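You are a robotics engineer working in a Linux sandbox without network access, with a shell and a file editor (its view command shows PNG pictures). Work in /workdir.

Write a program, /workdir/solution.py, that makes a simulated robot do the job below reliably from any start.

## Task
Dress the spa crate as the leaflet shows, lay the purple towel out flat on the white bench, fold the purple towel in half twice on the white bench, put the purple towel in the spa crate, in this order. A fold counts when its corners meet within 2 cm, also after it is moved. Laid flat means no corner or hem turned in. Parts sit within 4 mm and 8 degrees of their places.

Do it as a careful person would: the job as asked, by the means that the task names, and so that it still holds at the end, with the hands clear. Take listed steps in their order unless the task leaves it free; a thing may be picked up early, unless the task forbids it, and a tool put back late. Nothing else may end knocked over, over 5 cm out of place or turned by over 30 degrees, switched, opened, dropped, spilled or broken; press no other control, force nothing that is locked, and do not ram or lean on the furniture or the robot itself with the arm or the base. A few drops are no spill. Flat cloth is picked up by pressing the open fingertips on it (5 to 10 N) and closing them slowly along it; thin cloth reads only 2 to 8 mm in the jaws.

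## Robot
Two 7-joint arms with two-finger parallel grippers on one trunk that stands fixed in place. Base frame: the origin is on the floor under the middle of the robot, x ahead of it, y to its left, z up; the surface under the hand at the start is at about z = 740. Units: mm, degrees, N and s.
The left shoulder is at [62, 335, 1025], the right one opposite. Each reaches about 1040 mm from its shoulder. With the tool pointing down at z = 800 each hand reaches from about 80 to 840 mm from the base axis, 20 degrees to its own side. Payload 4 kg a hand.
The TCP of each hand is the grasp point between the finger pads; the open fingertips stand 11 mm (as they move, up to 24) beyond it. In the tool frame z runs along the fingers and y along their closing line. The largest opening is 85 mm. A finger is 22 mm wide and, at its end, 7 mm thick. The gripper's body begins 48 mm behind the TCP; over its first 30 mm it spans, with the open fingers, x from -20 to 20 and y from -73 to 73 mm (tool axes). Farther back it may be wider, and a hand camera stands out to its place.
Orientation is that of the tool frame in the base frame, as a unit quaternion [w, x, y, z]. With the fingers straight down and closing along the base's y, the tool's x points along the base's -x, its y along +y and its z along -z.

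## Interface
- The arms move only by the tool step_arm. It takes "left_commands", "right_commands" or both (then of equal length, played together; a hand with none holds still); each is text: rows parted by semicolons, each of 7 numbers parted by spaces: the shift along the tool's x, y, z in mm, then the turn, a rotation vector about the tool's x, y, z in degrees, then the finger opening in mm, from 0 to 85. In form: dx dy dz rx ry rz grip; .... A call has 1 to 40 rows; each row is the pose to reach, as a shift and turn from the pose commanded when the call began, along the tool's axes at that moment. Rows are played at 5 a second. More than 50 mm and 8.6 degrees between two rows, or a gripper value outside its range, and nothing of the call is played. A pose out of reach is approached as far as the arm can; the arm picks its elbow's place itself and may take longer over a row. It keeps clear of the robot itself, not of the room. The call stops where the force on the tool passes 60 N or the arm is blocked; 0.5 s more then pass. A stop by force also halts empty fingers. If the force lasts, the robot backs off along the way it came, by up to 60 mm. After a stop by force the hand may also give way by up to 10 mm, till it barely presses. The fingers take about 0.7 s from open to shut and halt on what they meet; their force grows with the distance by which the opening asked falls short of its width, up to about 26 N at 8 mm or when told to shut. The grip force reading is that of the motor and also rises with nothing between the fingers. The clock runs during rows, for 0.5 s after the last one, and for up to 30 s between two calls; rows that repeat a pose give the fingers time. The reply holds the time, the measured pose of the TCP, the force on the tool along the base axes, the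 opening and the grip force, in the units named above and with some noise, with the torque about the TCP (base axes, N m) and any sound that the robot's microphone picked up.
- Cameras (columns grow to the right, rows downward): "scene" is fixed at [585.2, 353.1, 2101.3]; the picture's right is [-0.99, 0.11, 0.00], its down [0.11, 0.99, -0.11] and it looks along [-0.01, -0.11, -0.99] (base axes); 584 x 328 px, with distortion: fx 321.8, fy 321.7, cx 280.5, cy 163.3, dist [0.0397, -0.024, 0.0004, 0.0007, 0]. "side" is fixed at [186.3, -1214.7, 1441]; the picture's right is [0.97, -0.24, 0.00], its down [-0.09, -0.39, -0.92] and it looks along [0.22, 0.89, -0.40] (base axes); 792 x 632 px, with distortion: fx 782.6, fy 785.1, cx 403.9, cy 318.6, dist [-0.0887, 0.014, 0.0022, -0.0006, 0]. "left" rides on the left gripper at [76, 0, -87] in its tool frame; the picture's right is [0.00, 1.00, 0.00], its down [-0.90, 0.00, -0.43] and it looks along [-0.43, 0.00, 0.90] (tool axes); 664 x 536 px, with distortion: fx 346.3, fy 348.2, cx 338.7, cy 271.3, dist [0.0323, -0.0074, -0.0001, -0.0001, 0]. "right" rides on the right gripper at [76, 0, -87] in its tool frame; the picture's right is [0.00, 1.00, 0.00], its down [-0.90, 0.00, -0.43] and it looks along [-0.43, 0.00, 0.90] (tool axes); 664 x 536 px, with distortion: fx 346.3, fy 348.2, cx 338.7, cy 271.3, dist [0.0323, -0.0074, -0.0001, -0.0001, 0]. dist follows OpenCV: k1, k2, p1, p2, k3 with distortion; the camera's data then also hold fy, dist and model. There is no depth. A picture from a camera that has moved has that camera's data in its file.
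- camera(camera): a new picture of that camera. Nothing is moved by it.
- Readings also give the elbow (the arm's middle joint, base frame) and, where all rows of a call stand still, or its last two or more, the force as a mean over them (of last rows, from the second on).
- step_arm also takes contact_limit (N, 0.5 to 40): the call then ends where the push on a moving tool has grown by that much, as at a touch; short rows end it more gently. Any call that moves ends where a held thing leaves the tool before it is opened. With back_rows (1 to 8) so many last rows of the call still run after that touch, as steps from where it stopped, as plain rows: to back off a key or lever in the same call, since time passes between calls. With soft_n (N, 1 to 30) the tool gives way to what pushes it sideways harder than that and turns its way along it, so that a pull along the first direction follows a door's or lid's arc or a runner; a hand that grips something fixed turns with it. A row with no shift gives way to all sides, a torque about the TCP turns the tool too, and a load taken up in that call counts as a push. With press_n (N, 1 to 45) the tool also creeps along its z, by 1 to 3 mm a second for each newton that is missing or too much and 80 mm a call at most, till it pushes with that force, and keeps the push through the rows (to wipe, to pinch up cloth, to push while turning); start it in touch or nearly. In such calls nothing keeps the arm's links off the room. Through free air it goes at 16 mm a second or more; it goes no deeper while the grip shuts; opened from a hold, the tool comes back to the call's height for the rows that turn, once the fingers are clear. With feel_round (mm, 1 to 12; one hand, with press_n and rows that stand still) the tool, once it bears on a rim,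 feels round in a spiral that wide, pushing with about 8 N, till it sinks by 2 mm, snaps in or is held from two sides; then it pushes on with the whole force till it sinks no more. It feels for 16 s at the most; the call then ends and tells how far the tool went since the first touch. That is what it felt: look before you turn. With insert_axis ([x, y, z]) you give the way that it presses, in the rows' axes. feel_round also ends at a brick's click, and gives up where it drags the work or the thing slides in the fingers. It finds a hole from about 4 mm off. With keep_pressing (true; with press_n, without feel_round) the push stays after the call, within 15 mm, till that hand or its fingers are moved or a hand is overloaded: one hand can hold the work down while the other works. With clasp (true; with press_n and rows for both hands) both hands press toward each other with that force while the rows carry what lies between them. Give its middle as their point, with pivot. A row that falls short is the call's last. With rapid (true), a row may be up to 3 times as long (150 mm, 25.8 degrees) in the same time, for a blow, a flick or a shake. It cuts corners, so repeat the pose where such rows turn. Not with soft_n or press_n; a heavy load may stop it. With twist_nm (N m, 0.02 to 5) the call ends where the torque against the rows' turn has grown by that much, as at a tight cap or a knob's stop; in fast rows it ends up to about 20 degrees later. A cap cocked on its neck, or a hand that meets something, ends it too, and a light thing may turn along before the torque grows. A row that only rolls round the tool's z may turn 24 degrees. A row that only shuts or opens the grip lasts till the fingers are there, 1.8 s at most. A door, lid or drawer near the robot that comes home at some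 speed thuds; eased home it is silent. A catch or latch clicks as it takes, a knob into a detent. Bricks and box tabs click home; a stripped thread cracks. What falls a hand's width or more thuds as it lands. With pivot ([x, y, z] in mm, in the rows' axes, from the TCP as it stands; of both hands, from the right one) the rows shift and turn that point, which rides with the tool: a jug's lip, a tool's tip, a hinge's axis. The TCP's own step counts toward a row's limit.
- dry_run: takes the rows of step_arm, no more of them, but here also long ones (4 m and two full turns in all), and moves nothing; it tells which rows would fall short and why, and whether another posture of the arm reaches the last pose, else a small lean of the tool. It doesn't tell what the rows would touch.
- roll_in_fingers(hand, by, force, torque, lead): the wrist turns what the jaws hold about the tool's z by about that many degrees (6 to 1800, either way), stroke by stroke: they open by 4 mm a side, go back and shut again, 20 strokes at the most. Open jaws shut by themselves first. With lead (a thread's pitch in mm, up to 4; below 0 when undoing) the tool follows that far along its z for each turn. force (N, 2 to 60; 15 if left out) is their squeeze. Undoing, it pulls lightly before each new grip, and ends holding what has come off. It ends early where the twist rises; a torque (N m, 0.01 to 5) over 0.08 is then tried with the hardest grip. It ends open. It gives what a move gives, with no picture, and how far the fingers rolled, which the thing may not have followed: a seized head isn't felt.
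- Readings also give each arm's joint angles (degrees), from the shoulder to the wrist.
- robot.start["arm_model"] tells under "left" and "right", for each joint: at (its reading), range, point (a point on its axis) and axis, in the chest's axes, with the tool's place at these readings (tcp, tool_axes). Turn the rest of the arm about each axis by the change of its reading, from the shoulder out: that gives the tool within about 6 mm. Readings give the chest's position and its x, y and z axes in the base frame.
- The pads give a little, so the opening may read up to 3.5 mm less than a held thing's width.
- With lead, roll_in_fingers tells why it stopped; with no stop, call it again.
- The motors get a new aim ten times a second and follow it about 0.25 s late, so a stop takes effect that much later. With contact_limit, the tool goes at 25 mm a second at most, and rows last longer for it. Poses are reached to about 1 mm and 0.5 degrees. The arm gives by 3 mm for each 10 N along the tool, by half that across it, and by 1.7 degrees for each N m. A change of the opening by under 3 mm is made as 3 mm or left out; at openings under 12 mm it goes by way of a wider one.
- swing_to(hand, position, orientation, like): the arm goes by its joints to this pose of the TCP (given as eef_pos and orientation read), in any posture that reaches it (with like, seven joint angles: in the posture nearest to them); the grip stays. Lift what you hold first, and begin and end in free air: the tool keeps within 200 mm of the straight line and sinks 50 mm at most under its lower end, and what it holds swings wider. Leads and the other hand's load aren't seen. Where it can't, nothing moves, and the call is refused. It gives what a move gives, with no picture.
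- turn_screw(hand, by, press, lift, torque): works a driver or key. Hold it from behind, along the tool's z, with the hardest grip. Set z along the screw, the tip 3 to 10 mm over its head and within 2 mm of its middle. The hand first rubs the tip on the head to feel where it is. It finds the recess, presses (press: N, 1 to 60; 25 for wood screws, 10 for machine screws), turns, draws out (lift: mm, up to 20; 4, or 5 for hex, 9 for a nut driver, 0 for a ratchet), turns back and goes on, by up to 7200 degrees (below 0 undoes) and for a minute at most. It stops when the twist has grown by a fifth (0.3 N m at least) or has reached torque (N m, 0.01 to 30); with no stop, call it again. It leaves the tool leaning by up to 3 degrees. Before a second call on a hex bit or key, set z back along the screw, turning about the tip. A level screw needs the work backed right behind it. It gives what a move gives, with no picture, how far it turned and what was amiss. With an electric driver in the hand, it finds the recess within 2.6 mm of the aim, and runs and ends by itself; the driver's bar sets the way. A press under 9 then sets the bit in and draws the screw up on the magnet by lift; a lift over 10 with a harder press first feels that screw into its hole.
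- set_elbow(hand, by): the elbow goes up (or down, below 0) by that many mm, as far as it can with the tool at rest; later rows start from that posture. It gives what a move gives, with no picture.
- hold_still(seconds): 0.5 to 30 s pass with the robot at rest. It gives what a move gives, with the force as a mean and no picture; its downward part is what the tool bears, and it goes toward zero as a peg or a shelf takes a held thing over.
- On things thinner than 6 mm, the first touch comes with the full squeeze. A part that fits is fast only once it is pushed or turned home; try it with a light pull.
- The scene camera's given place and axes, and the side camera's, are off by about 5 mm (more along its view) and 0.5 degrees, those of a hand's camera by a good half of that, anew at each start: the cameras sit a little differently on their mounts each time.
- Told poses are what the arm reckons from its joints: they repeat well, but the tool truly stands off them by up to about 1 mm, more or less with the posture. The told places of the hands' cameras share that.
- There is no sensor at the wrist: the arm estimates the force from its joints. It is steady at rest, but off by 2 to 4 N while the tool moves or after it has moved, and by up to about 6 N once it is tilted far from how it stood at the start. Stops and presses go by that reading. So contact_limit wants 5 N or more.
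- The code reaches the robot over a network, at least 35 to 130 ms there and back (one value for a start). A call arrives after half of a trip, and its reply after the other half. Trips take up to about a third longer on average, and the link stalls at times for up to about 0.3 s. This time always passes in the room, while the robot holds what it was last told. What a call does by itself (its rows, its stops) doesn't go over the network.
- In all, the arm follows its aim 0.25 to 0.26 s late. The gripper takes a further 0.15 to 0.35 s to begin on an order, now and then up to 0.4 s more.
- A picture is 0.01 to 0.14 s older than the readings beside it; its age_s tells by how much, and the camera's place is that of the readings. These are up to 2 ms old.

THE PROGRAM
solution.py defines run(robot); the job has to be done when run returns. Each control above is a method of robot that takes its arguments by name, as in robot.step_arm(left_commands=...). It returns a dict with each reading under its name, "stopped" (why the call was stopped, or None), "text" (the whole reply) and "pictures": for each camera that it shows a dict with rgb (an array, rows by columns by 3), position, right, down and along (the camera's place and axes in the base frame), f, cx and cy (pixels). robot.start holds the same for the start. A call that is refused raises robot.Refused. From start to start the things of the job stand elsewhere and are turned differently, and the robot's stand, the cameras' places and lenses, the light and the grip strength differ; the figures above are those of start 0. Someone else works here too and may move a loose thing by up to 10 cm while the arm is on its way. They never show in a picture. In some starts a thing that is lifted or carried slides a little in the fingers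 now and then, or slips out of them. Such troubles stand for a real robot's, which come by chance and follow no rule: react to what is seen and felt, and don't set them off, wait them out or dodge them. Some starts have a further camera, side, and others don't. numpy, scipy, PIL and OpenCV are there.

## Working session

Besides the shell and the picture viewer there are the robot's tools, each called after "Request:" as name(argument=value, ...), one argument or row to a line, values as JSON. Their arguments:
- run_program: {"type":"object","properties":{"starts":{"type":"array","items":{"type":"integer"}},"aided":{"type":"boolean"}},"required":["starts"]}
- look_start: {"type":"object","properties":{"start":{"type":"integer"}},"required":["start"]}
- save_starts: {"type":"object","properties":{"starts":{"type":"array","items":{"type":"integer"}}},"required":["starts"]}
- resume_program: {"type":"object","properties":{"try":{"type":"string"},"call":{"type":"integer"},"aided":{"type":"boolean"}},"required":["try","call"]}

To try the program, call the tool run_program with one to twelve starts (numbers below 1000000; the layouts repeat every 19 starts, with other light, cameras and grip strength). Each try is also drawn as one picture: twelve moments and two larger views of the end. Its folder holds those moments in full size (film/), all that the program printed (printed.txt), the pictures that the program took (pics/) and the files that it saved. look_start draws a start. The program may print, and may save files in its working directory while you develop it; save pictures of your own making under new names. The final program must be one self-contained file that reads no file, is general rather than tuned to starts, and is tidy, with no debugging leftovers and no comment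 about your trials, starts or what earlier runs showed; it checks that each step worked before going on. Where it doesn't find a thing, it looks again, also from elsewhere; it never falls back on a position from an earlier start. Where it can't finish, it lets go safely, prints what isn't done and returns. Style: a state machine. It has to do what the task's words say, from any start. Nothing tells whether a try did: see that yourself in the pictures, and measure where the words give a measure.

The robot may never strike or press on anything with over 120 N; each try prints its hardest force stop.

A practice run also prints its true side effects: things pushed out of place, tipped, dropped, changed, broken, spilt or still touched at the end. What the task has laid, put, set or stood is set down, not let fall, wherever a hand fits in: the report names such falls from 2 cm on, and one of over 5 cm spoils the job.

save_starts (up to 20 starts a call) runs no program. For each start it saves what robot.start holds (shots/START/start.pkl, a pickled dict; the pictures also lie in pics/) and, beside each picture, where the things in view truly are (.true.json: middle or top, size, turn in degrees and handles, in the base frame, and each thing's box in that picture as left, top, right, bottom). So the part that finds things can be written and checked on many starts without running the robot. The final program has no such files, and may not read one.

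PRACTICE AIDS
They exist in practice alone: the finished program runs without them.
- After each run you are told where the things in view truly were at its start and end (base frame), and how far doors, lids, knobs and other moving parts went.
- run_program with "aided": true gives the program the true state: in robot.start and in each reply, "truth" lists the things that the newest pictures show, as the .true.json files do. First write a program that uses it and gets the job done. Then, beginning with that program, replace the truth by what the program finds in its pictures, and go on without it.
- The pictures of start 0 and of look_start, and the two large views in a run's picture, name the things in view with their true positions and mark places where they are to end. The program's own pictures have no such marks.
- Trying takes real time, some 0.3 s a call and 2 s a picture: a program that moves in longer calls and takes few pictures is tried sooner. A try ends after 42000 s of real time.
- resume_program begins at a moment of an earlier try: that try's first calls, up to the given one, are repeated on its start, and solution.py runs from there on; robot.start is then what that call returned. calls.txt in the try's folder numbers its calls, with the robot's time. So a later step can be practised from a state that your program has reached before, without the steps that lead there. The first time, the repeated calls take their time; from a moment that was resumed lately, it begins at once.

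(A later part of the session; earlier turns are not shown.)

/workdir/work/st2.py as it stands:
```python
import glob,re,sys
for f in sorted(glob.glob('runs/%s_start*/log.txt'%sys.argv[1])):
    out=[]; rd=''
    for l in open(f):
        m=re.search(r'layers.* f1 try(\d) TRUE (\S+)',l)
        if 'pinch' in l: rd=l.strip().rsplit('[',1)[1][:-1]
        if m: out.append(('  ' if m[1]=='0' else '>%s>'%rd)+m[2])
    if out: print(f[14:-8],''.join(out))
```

```bash
cd /workdir && for s in 101 102 103 104 105 107 109 112 113 115 117 118; do grep -h "layers.* f2\|under #.* l \|STRIP" runs/030_start$s/log.txt | grep -B2 "f2 try0" | cut -c1-150 | grep -v "^--" | sed "s/^ */$s /" | grep -v "under #"; done; python work/st2.py 030; grep -v "^   " runs/030_start104/log.txt | cut -c1-170 | head -70
```

```text
101 see #128 a0.538 box [156. 424.] STRIP far -9,+3 near -7,-16 z [ 3. 14. 20.  3.]
101 layers #140 f2 try0 TRUE +1,-8 +6,-6 +4,+1 max 9 z [ 3  9 15 21] undererr +2,-6 toperr +1,-0 proud +2,-2 true +2,+0
101 layers #278 f2 try0 TRUE +16,-34 +24,-43 +36,-28 max 49 z [10 19  8 18] undererr +31,-12 toperr +2,+5 proud -1,+0 true +0,+28
102 see #124 a0.514 box [143. 428.] STRIP far +2,-0 near +7,-11 z [ 3.  8. 14.  3.]
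102 layers #136 f2 try0 TRUE +2,+1 -8,+4 -16,-6 max 19 z [ 3  8 15 21] undererr -0,-4 toperr -1,+1 proud +21,+7 true +18,+9
102 layers #273 f2 try0 TRUE -7,-11 -35,-9 -36,-20 max 41 z [ 8 14 20 26] undererr +0,-6 toperr -1,+2 proud +36,+17 true +36,+20
103 see #115 a0.509 box [146. 428.] STRIP far +1,+8 near -1,-15 z [ 5. 14. 11.  3.]
103 layers #128 f2 try0 TRUE +9,+1 +19,+1 +4,+1 max 19 z [ 3  8 14 29] undererr -5,-1 toperr -1,-1 proud +15,+1 true +15,+0
103 layers #268 f2 try0 TRUE +9,-6 +21,-11 +17,-13 max 23 z [ 8 11 13 21] undererr +20,-1 toperr +0,+2 proud +1,+11 true +4,+13
105 see #162 a0.511 box [140. 433.] STRIP far -1,+6 near +2,-10 z [ 3. 14. 16.  3.]
105 layers #174 f2 try0 TRUE +6,-2 +2,-8 -13,-8 max 20 z [ 3  8 19 26] undererr -2,-7 toperr -1,+1 proud +18,+5 true +19,+8
105 layers #297 f2 try0 TRUE -13,-2 +15,-10 +16,-10 max 30 z [20  8 12 31] undererr +18,+6 toperr -1,+1 proud +1,+8 true +0,+10
107 see #198 a0.513 box [142. 425.] STRIP far +3,+2 near -8,-15 z [ 7. 15. 13.  3.]
107 layers #210 f2 try0 TRUE +1,+2 +4,-7 +1,+2 max 10 z [ 5 12 15 19] undererr -1,-1 toperr +1,+3 proud +3,-1 true +3,+0
107 layers #263 f2 try0 TRUE -8,+1 +16,-16 +21,-4 max 30 z [ 8 14 12 21] undererr +34,+8 toperr +0,+4 proud -2,+2 true -0,+6
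109 see #195 a0.511 box [149. 424.] STRIP far +6,+5 near -3,-11 z [ 7. 19. 12.  3.]
109 layers #207 f2 try0 TRUE +4,+8 +15,+1 +1,+10 max 17 z [ 3  9 16 19] undererr -4,-5 toperr +0,+2 proud +13,-1 true +15,+0
109 layers #307 f2 try0 TRUE +5,+3 +17,-6 +2,+17 max 27 z [ 8 12 15 19] undererr +18,+20 toperr +0,-0 proud +13,+1 true +15,+0
112 see #130 a0.527 box [151. 425.] STRIP far -2,+5 near -7,-9 z [ 4. 14. 18.  3.]
112 layers #142 f2 try0 TRUE +4,-1 +5,-0 -10,+11 max 19 z [ 3  9 15 19] undererr -1,-0 toperr -1,+1 proud +15,-2 true +15,+0
112 layers #281 f2 try0 TRUE +44,-10 +49,-11 +33,+11 max 50 z [13 14 23 36] undererr +14,+13 toperr -3,+2 proud +14,-2 true +15,+0
113 see #180 a0.512 box [146. 429.] STRIP far -5,+4 near +7,-6 z [ 3. 17. 14.  9.]
113 layers #192 f2 try0 TRUE +4,-4 +7,-1 +3,-10 max 10 z [ 3  9 15 21] undererr -4,-6 toperr -2,+2 proud +6,+6 true +4,+10
113 layers #288 f2 try0 TRUE +21,-10 +12,-8 +11,-14 max 23 z [ 8 10 18 24] undererr -4,+3 toperr -1,+0 proud +9,+10 true +10,+14
115 see #153 a0.511 box [144. 428.] STRIP far +2,+3 near +6,-14 z [ 3. 12. 11.  6.]
115 layers #165 f2 try0 TRUE +3,+2 +11,-1 -3,-0 max 14 z [ 3  9 18 21] undererr -5,-4 toperr -2,+3 proud +15,-2 true +14,+3
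115 layers #275 f2 try0 TRUE +27,+2 +35,-13 +30,-3 max 38 z [ 8 12 10 33] undererr +13,+7 toperr -1,+2 proud +5,+2 true +5,+5
117 see #130 a0.532 box [155. 425.] STRIP far -5,-5 near -4,-13 z [ 3. 16. 19.  3.]
117 layers #142 f2 try0 TRUE -5,-5 +4,-6 -13,+9 max 22 z [ 3  9 14 20] undererr -12,+1 toperr -0,+0 proud +16,-1 true +16,+0
117 layers #279 f2 try0 TRUE +8,-26 +17,-27 +13,-13 max 32 z [ 8 10 12 23] undererr +5,+8 toperr -3,+7 proud +5,+5 true +4,+13
118 see #142 a0.513 box [142. 430.] STRIP far +1,+2 near +5,-9 z [ 3. 14. 14.  3.]
118 layers #154 f2 try0 TRUE +2,+2 +10,+8 -1,+5 max 13 z [ 3  9 15 20] undererr -5,-2 toperr -2,-0 proud +10,+2 true +11,+3
118 layers #292 f2 try0 TRUE +22,-14 +22,-14 +11,-14 max 26 z [ 8  8 16 36] undererr +13,-3 toperr -2,-1 proud +11,+9 true +11,+14
101   -23,-11>3.8>-6,-16  -9,+3
102   +14,-12>4.0>+7,-11  +2,-0
103   -3,-14  +7,+12>3.7>+1,+8
104   +5,-11>4.5>-19,-14>8.0>-29,-16>5.9>-38,-17>12.2>-51,-16>6.3>-54,-20  -8,-10  -8,+5
105   +9,-14>3.7>+2,-2>4.4>+1,-11  +8,-3>3.7>+1,+6>4.4>-1,+6
107   -9,-16  -6,+12>4.1>+3,+2
109   -11,-7>4.0>-10,-9>4.0>-7,-9>3.1>+1,-14  +8,-5>3.6>+0,+6>3.1>+6,+5
112   -17,-9>3.6>-6,-9  -2,+5
113   +3,-4  +4,-0>3.7>-1,+7>3.9>-2,+7>3.9>-5,+4
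115   -13,-13>4.4>+6,-14  +3,+3
117   -28,-5>3.1>-3,-13  -5,-5
118   +3,-7>3.4>+4,-8  +9,-3>3.4>+1,+2
start #0 t=0 real=0  
  see #32 a0.252 box [163. 244.] doubt inf [] T 518,379,5 625,362,5 746,364,3 544,397,60 open 0.26 top 60
hang #32 t=75 real=192  
  pinch #37 ['l [724. 405.] c2@47 lean 5/0 m-2'] [5.9]
catch #39 t=92 real=413  
lay_out #67 t=168 real=1595  
  lay at [333. 437.] 0
  release #70 [('l', array([334., 664., 749.]), 4.5, array([ 2., -0.,  5.])), ('r', array([333., 210., 746.]), 2.4, array([-1., -1.,  0.]))]
  see #78 a0.623 box [278. 429.] doubt 1.7 ['c1@1', 'c2@13'] T 332,197,4 558,356,6 316,652,36 456,568,4 open 0.62 top 39
spread #78 t=194 real=1820  
  lay at [347. 514.] 0
  pinch #85 ['l [293. 631.] c2@31 lean -5/0 m-5', 'r [516. 354.] c1@42 lean 50/0 m-33'] [8.4, 3.8]
  release #88 [('l', array([350., 695., 748.]), 7.7, array([2., 0., 4.])), ('r', array([350., 334., 751.]), 3.8, array([3., 0., 7.]))]
  see #99 a0.581 box [247. 443.] doubt 1.6 ['c1@30', 'c2@71'] T 554,317,3 357,314,12 383,714,3 274,521,3 open 0.59 top 37
spread #99 t=242 real=2391  
  lay at [347. 514.] 0
  pinch #106 ['l [343. 684.] c2@50 lean -5/0 m-19', 'r [367. 335.] c1@23 lean 10/0 m-7'] [6.3, 12.9]
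  release #109 [('l', array([350., 702., 747.]), 6.3, array([ 4., -5.,  5.])), ('r', array([348., 331., 749.]), 11.9, array([-0.,  4.,  1.]))]
  see #120 a0.801 box [230. 418.] doubt 0.3 ['c0@1', 'c3@2'] T 538,324,4 348,330,10 396,717,9 534,740,4 open 0.80 top 30
spread #120 t=289 real=2727  
  lay at [347. 514.] 0
  pinch #127 ['l [499. 717.] c3@42 lean 0/0 m-5', 'r [503. 348.] c0@43 lean 30/0 m-15'] [7.3, 3.1]
  release #130 [('l', array([348., 703., 748.]), 4.5, array([ 2., -1.,  4.])), ('r', array([347., 329., 750.]), 2.8, array([ 1., -0.,  2.]))]
  see #140 a0.993 box [283. 419.] doubt 0.4 ['c1@2', 'c2@2'] T 329,319,6 603,325,3 585,743,3 313,719,4 open 0.99 top 12
fold_lengthwise #140 t=332 real=2944  
  pinch #147 ['l [351. 698.] c3@44 lean 0/0 m-3', 'r [371. 344.] c0@48 lean 10/0 m-6'] [3.8, 3.8]
  release #151 [('l', array([561., 722., 749.]), 3.5, array([ 0., -7.,  4.])), ('r', array([555., 355., 756.]), 3.8, array([-1.,  3.,  3.]))]
lay_again #157 t=367 real=3159  
  pinch #161 ['l [574. 365.] c0@43 lean 0/0 m-2'] [4.5]
  release #164 [('l', array([571., 364., 748.]), 4.5, array([-1., -1.,  2.]))]
lay_again #168 t=388 real=3311  
  pinch #173 ['l [545. 363.] c0@45 lean 0/0 m-2'] [8.0]
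  release #173 [('l', array([548., 363., 750.]), 8.0, array([-0.,  0.,  2.]))]
lay_again #177 t=405 real=3421  
  pinch #181 ['l [528. 359.] c0@38 lean 0/0 m-2'] [5.9]
  release #181 [('l', array([530., 360., 750.]), 5.9, array([1., 0., 0.]))]
lay_again #185 t=419 real=3517  
  pinch #189 ['l [518. 356.] c0@32 lean 0/0 m-2'] [12.2]
  release #189 [('l', array([520., 357., 751.]), 12.2, array([-1.,  0., -1.]))]
lay_again #193 t=433 real=3594  
  pinch #197 ['l [508. 353.] c0@27 lean 0/0 m-2'] [6.3]
  release #197 [('l', array([511., 352., 753.]), 6.3, array([ 2., -1.,  1.]))]
start_over #201 t=449 real=3677  
  see #205 a0.514 box [145. 426.] doubt 0.5 ['c1@3', 'c2@1'] T 519,336,8 574,318,3 594,733,3 592,729,18 open 0.52 top 30
hang #205 t=454 real=3693  
  pinch #210 ['l [473. 351.] c0@49 lean -5/0 m-2'] [4.5]
catch #212 t=472 real=3792  
lay_out #220 t=502 real=4076  
  lay at [291. 465.] -7
  release #223 [('l', array([315., 671., 750.]), 4.5, array([ 1., -2.,  5.])), ('r', array([269., 262., 745.]), 3.1, array([-1., -1.,  5.]))]
  see #231 a0.696 box [279. 427.] doubt 0.8 ['c3@2', 'c0@3'] T 378,731,3 404,605,13 224,253,3 485,340,3 open 0.69 top 36
spread #231 t=530 real=4282  
  lay at [347. 514.] 0
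  pinch #238 ['l [347. 702.] c0@43 lean 0/0 m-4', 'r [444. 349.] c3@42 lean 35/0 m-17'] [4.5, 4.5]
  release #241 [('l', array([347., 702., 745.]), 4.5, array([-0., -3.,  0.])), ('r', array([347., 327., 751.]), 3.8, array([ 1., -0.,  4.]))]
  see #252 a1.019 box [283. 423.] doubt 0.3 ['c3@3', 'c0@3'] T 312,720,11 585,720,6 582,302,5 308,307,14 open 0.99 top 14
fold_lengthwise #252 t=577 real=4642  
  pinch #259 ['l [346. 699.] c0@40 lean 0/0 m-5', 'r [344. 329.] c3@42 lean 5/0 m-5'] [4.5, 3.1]
  release #263 [('l', array([558., 704., 749.]), 2.8, array([-0., -2.,  3.])), ('r', array([540., 335., 757.]), 3.1, array([-2., -2.,  7.]))]
  see #276 a0.527 box [145. 431.] STRIP far -8,+5 near -8,-10 z [ 5.  9. 10.  4.]
fold_across #276 t=627 real=4862  
  pinch #281 ['l [530. 354.] c3@61 lean 0/28 m-0'] [7.7]
  release #284 [('l', array([541., 590., 762.]), 7.7, array([-2., -0.,  9.]))]
END t=651 T 586,644,9 594,640,5 590,647,24 582,652,18 open 0.27 top 43 gaps 01:9 02:5 03:9 12:8 13:17 23:9
```

```bash
cd /workdir && sed -n 1,40p src/c_crate.py | cut -c1-170; sed -n '/^def layer_corners/,/^def hanging_tips/p;/^def finger_pose/,/^class Pinch/p' src/e_towel.py; grep -n "def things" -A12 src/*.py | cut -c1-190; grep -n "def crate_holds" -A6 src/*.py | cut -c1-190; grep -n "def solids" -A5 src/*.py | cut -c1-190
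```

```text
# ---------------------------------------------------------------- the crate, the board and the leaflet
# Each has its frame on the bench under its middle.

CRATE_HALF, WALL, RIM, FLOOR = np.array([135.0, 131.0]), 6.0, 36.0, 5.0
INSERT_EDGE, INSERT_TOP, POCKET_X, POCKET_FLOOR = -68.0, 27.0, -99.0, 8.0
BOARD_TOP = 8.0
POCKETS = {"bottle": (93.0, 22.0), "jar": (31.0, 25.0), "soap": (-31.0, (27.0, 15.0)), "candle": (-93.0, 22.0)}

CRATE_MARKS = [
    ("pink", 1.0, lattice((-118, -80), np.linspace(-115, 115, 9), 30)),
    ("wood", 1.0, lattice(np.linspace(-55, 120, 4), np.linspace(-115, 115, 5), 20)),
    ("white", 0.5, np.vstack([lattice((-152, 152), (-110, 0, 110), 20), lattice((-110, 0, 110), (-148, 148), 20)])),
]
BOARD_MARKS = [
    ("teak", 1.0, lattice((-58, 0, 58), np.linspace(-103, 103, 6), 8)),
    ("white", 0.7, np.vstack([lattice((-82, 82), (-100, -35, 35, 100), 8), lattice((-50, 0, 50), (-127, 127), 8)])),
]


def on_leaflet(places):
    """Points of the leaflet's leaning sheet, from their distances across it and up it."""
    across, up = np.array(places, float).T
    return np.stack([across, up * 0.537 - 91, up * 0.844], -1)


LEAFLET_MARKS = [
    ("wood", 1.0, on_leaflet([(u, v) for u in (122, 147, 172) for v in (30, 62, 94)])),
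    ("wood", 1.0, on_leaflet([(-155, 183), (-135, 183), (-115, 183), (-135, 197), (-15, 68), (10, 68), (0, 82)])),
    ("white", 1.0, on_leaflet([(-70, 30), (70, 30), (200, 30), (200, 94), (68, 94), (-70, 125), (-140, 125), (0, 125),
                               (-70, 150), (70, 150), (-200, 150), (-170, 225), (-100, 225), (50, 270), (150, 270)])),
]


def crate_edges(eye):
    """The crate's edges as seen from a place in its frame: points, the way across which a tone rises, that tone."""
    edges = []

    def line(normal, distance, z, low, high, rise, tone, pitch=9.0):
def layer_corners(view, near, outs, top_z, low_z):
    """From above a corner of folded cloth: where the top layer ends, and where all layers do; or None.

    The top layer is the even area within the first sharp step in brightness."""
    steps = np.arange(-85.0, 55)
    pixels = view.project(at(near, top_z) + steps[:, None, None] * outs[0] + steps[:, None] * outs[1])
    light = sample(np.log(view.rgb.sum(-1) + 12.0), pixels)
    cloth = largest(ndimage.binary_opening(sample(view.mask("purple") & ~view.hidden, pixels) > 0.5))
    if cloth.sum() < 1500:
        return None
    slope = np.hypot(ndimage.gaussian_filter(light, (1, 1.6), (1, 0)), ndimage.gaussian_filter(light, (1.6, 1), (0, 1)))
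    even = ndimage.binary_opening(cloth & (slope < max(0.03, 4 * np.median(slope[cloth]))), np.ones((5, 5)))
    top, every = np.argwhere(largest(even)), np.argwhere(cloth)
    if len(top) < 1000:
        return None
    tip = np.percentile(top[top.sum(1) > top.sum(1).max() - 9], 90, axis=0) + 2
    outer = np.array([every[every[:, 1 - k] > tip[1 - k] - 25, k].max() for k in (0, 1)])
    if outer.max() > len(steps) - 3:
        return None
    tip, outer = (at(near, top_z) + (place + steps[0]) @ outs for place in (tip, outer))
    return at(tip, BENCH_Z), at(view.on_plane(view.project(outer), low_z), BENCH_Z)


def hanging_tips(view, under):
def finger_pose(point, axes, opening=0.0):
    """The tool's pose with the middle of the fingertips over the point and their lowest edge at its height."""
    drop = 11 * np.abs(axes[..., 2, 0]) + (opening / 2 + 5) * np.abs(axes[..., 2, 1])
    return Pose(point + drop[..., None] * UP - tip_reach(opening) * axes[..., 2], axes)


def cloth_axes(side, lean, swing):
    """As tool_axes; then the fingertips are swung along a level vector, by its length in degrees."""
    return from_rotvec(np.cross(swing, UP)) @ tool_axes(side, lean)


def comfort(arm, tools, opening, solids):
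    """Zero for poses that the arm reaches with ease and with room to spare, else less."""
    room = clearance(tools, opening, solids)
    return 2 * np.minimum(arm.ease(tools) - 16, 0) + 1.5 * np.minimum(room - 14, 0) + 10 * np.minimum(room - 4, 0)


def carry_pose(arm, solids, point, side, swing=0 * UP, opening=0.0, like=None):
    """The pose that holds cloth at a point, leaning no more than reach and room ask for, and its merit."""
    lean, roll = np.array(list(product(np.arange(-30.0, 66, 5), np.arange(-30.0, 31, 5)))).T
    axes = cloth_axes(side, lean, swing + roll[:, None] * heading(side + 90))
    tools = finger_pose(point, axes)
    merit = comfort(arm, tools, opening, solids) - 0.12 * np.abs(lean) - 0.2 * np.abs(roll)
    if like:
        merit -= 0.1 * angle_between(axes[..., 2], like.R[:, 2])
    return tools[merit.argmax()], merit.max()


@dataclass
class Pinch:
src/e_plan.py:61:    def things(self, without=None):
src/e_plan.py-62-        """The solids on the bench."""
src/e_plan.py-63-        solids = [self.towel] if self.towel else []
src/e_plan.py-64-        if self.leaflet:
src/e_plan.py-65-            solids.append(Solid(self.leaflet @ Pose(on_leaflet([(0, 150)])[0], turn((1, 0, 0), 57.5)), (220, 160, 10)))
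src/e_plan.py-66-        if self.board:
src/e_plan.py-67-            solids += [Solid.span(self.board, (-70, -115, 0), (70, 115, BOARD_TOP)),
src/e_plan.py-68-                       Solid.span(self.board, (-17, -90, 0), (17, -79, 26))]
src/e_plan.py-69-        if self.crate:
src/e_plan.py-70-            (x, y), spans = CRATE_HALF, []
src/e_plan.py-71-            spans += [((-x, -y, 0), (x, y, FLOOR)), ((-x, -y, 0), (INSERT_EDGE, y, INSERT_TOP))]
src/e_plan.py-72-            spans += [((u, -y, 0), (u + WALL, y, RIM)) for u in (-x, x - WALL)]
src/e_plan.py-73-            spans += [((-x, v, 0), (x, v + WALL, RIM)) for v in (-y, y - WALL)]
src/e_plan.py:54:    def crate_holds(self, points):
src/e_plan.py-55-        return (np.abs(self.crate.inv().apply(points)[..., :2]) < CRATE_HALF).all()
src/e_plan.py-56-
src/e_plan.py-57-    def surfaces(self, place):
src/e_plan.py-58-        """The heights over the bench on which a part may rest there."""
src/e_plan.py-59-        return (FLOOR, POCKET_FLOOR, INSERT_TOP) if self.crate_holds(place) else (0, BOARD_TOP)
src/e_plan.py-60-
src/e_plan.py:80:    def solids(self, without=None):
src/e_plan.py-81-        return [BENCH, *SURROUNDINGS, *self.things(without)]
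src/e_plan.py-82-
src/e_plan.py-83-
src/e_plan.py-84-FINGER_BALLS = 14
src/e_plan.py-85-
```

```bash
cd /workdir && python tools/lk.py 3 0.75 030_start115:275 030_start113:288 030_start107:263 && grep -n "    def " src/f_rig.py | cut -c1-170; sed -n '/^class Lookout/,/^class Dresser/p' src/g_dress.py | cut -c1-190
```

```text
11:    def __init__(self, robot):
20:    def pose(self, hand):
24:    def opening(self, hand):
27:    def force(self, hand):
30:    def joints(self, hand):
33:    def swivel(self, hand):
38:    def look(self, camera):
44:    def note(self, reply):
48:    def play(self, rows, **options):
67:    def track(self, hand, poses, grip=None, step=45.0, swing=8.0, start=None):
77:    def move(self, hand, *poses, grip=None, step=45.0, swing=8.0, rest=0, **options):
81:    def together(self, paths, step=25.0, **options):
91:    def shift(self, hand, by, **options):
94:    def set_grip(self, hand, grip, rows=1, **options):
100:    def sweep(self, hand, start, goal, solids):
125:    def route(self, hand, goal, height, solids, grip=None, step=45.0):
132:    def swing(self, hand, goal):
141:    def travel(self, goals, height, solids, grip=None, step=45.0):
155:    def is_at(self, hand, goal):
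class Lookout:
    """Keeps the scene up to date with the hands' cameras."""

    def __init__(self, robot):
        self.rig, self.scene, self.tries, self.part = Rig(robot), Scene(), Counter(), None

    def count(self, what, limit):
        self.tries[what] += 1
        if self.tries[what] > limit:
            raise GiveUp("%s failed %d times" % (what, limit))

    def park(self, *hands):
        goals = {hand: PARKS[hand] for hand in hands if not self.rig.is_at(hand, PARKS[hand])}
        if goals:
            self.rig.travel(goals, 1000, self.scene.solids())

    def go(self, hand, goal, height=CLEAR_Z + 35, **options):
        """Takes one hand to a pose, with the other out of its way."""
        self.park(*set(HANDS) - {hand})
        return self.rig.travel({hand: goal}, height, self.scene.solids(), **options)

    def view(self, hand, target, distance, slant, unlike=(), rolled=False, grip=85):
        goal = plan_view(self.rig.arms[hand], self.scene, target, distance, slant, self.rig.pose(hand),
                         [] if rolled else [view.pose.p for view in unlike], [view.tool for view in unlike] * rolled)
        self.go(hand, goal, grip=grip)
        return self.rig.look(hand)

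    def barred(self, view):
        """The pixels where no part is to be sought: off the bench, on the leaflet's drawings, on the crate's label."""
        barred = view.hidden | ~view.cover(box_corners((198, -400, BENCH_Z), (978, 780, BENCH_Z + 70)))
        barred |= view.cover(self.scene.leaflet.apply(on_leaflet([(-215, 15), (215, 15), (215, 300), (-215, 300)])))
        return barred

    def covers(self, view, held=()):
        """The pixels where the crate may be hidden."""
        solids = [solid for part in PARTS if self.scene.place_of(part) for solid in part_solids(part, self.scene.place_of(part))]
        towel = ndimage.binary_dilation(ndimage.binary_opening(view.mask("purple"), iterations=2), iterations=6)
        return np.any([view.hidden, towel] + [view.cover(solid.corners(), 2) for solid in [*solids, *held]], axis=0)

    def find_crate(self, views):
        crate, score = locate(views, CRATE_MARKS, np.arange(0.0, 360, 4))
        if score > 1.4:
            self.scene.crate = crate
        return score > 1.4

    def follow_crate(self, view, held=()):
        """Fits the crate to a view, where it stood or else wherever it now shows; tells whether it fits."""
        known = self.scene.crate
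        for anew in (False, True):
            if not anew or self.find_crate([view, self.rig.look("scene")]):
                crate, _, agreed, shown = fit_crate([view], self.scene.crate, covers=[self.covers(view, held)])
                if agreed > max(45, 0.7 * shown):
                    self.scene.crate = crate
                    return True
        self.scene.crate = known
        return False

    def crate_has_moved(self, view, held=()):
        crate, _, agreed, shown = fit_crate([view], self.scene.crate, covers=[self.covers(view, held)])
        return shown > 70 and (agreed < 0.4 * shown or agreed > 0.75 * shown and norm(crate.p - self.scene.crate.p) > 7)

    def watch_crate(self, hand, held=lambda: (), grip=85):
        """Looks at the whole crate until its edges fit; gives that view."""
        views = []
        for _ in range(5):
            views.append(self.view(hand, self.scene.crate.p, 370, 10, views[-2:], rolled=True, grip=grip))
            if self.follow_crate(views[-1], held()):
                return views[-1]
        raise GiveUp("the crate's edges don't show")

    def calibrate(self, hand):
        """Finds how the hand's camera sits on its mount, from three views of the crate with the wrist rolled."""
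        views = []
        for _ in range(8):
            views = views[-2:] + [self.view(hand, self.scene.crate.p, 400, 16, views[-2:], rolled=True)]
            self.find_crate(views[-1:])
            crate, mount, agreed, shown = fit_crate(views, self.scene.crate, calibrate=True)
            if len(views) == 3 and agreed > max(200, 0.75 * shown):
                self.scene.crate, self.rig.mount[hand] = crate, mount
                for view in views:
                    view.pose = view.told @ mount
                return views
        raise GiveUp("the crate's edges don't show")

    def find_parts(self, views):
        """Notes the loose parts that the views show; gives the doubt about each that two of them show."""
        barred, doubts = [self.barred(view) for view in views], {}
        for part in (part for part in PARTS if part not in self.scene.seated):
            patches = [patch for patch in map(Patch.find, views, [part] * len(views), barred) if patch]
            patches.sort(key=lambda patch: -patch.area * (1.2 - patch.cut.mean()))
            patches = [patch for patch in patches if norm(patch.place - patches[0].place) < 90][:3]
            if len(patches) > 1 or patches and part not in self.scene.loose:
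                pose, doubt = pose_part(part, patches, self.scene.surfaces)
                if len(patches) > 1:
                    doubts[part] = doubt
                if doubt < (5 if part is self.part else 1) or part not in self.scene.loose:
                    self.scene.loose[part] = pose
        return doubts

    def find_fixtures(self, views):
        """Notes the leaflet, the board and the towel's heap, to keep clear of them."""
        scene, grid = self.scene, Grid((200, -400), (980, 780), 5.0)
        scene.leaflet = locate(views, LEAFLET_MARKS, np.arange(-135.0, -44, 3))[0]
        scene.board = locate(views, BOARD_MARKS, np.arange(-180.0, 0, 3))[0]
        heap = np.sum([grid.draw(view, view.mask("purple"), BENCH_Z + 20) for view in views], 0) > 0.6
        if heap.any():
            middle, size, angle = cv2.minAreaRect(grid.xy[largest(heap)].astype(np.float32))
            scene.towel = Solid(Pose(at(middle, BENCH_Z), turn(UP, angle)), (size[0] / 2, size[1] / 2, 25))


# ---------------------------------------------------------------- the job: dressing the crate

class Dresser(Lookout):
```

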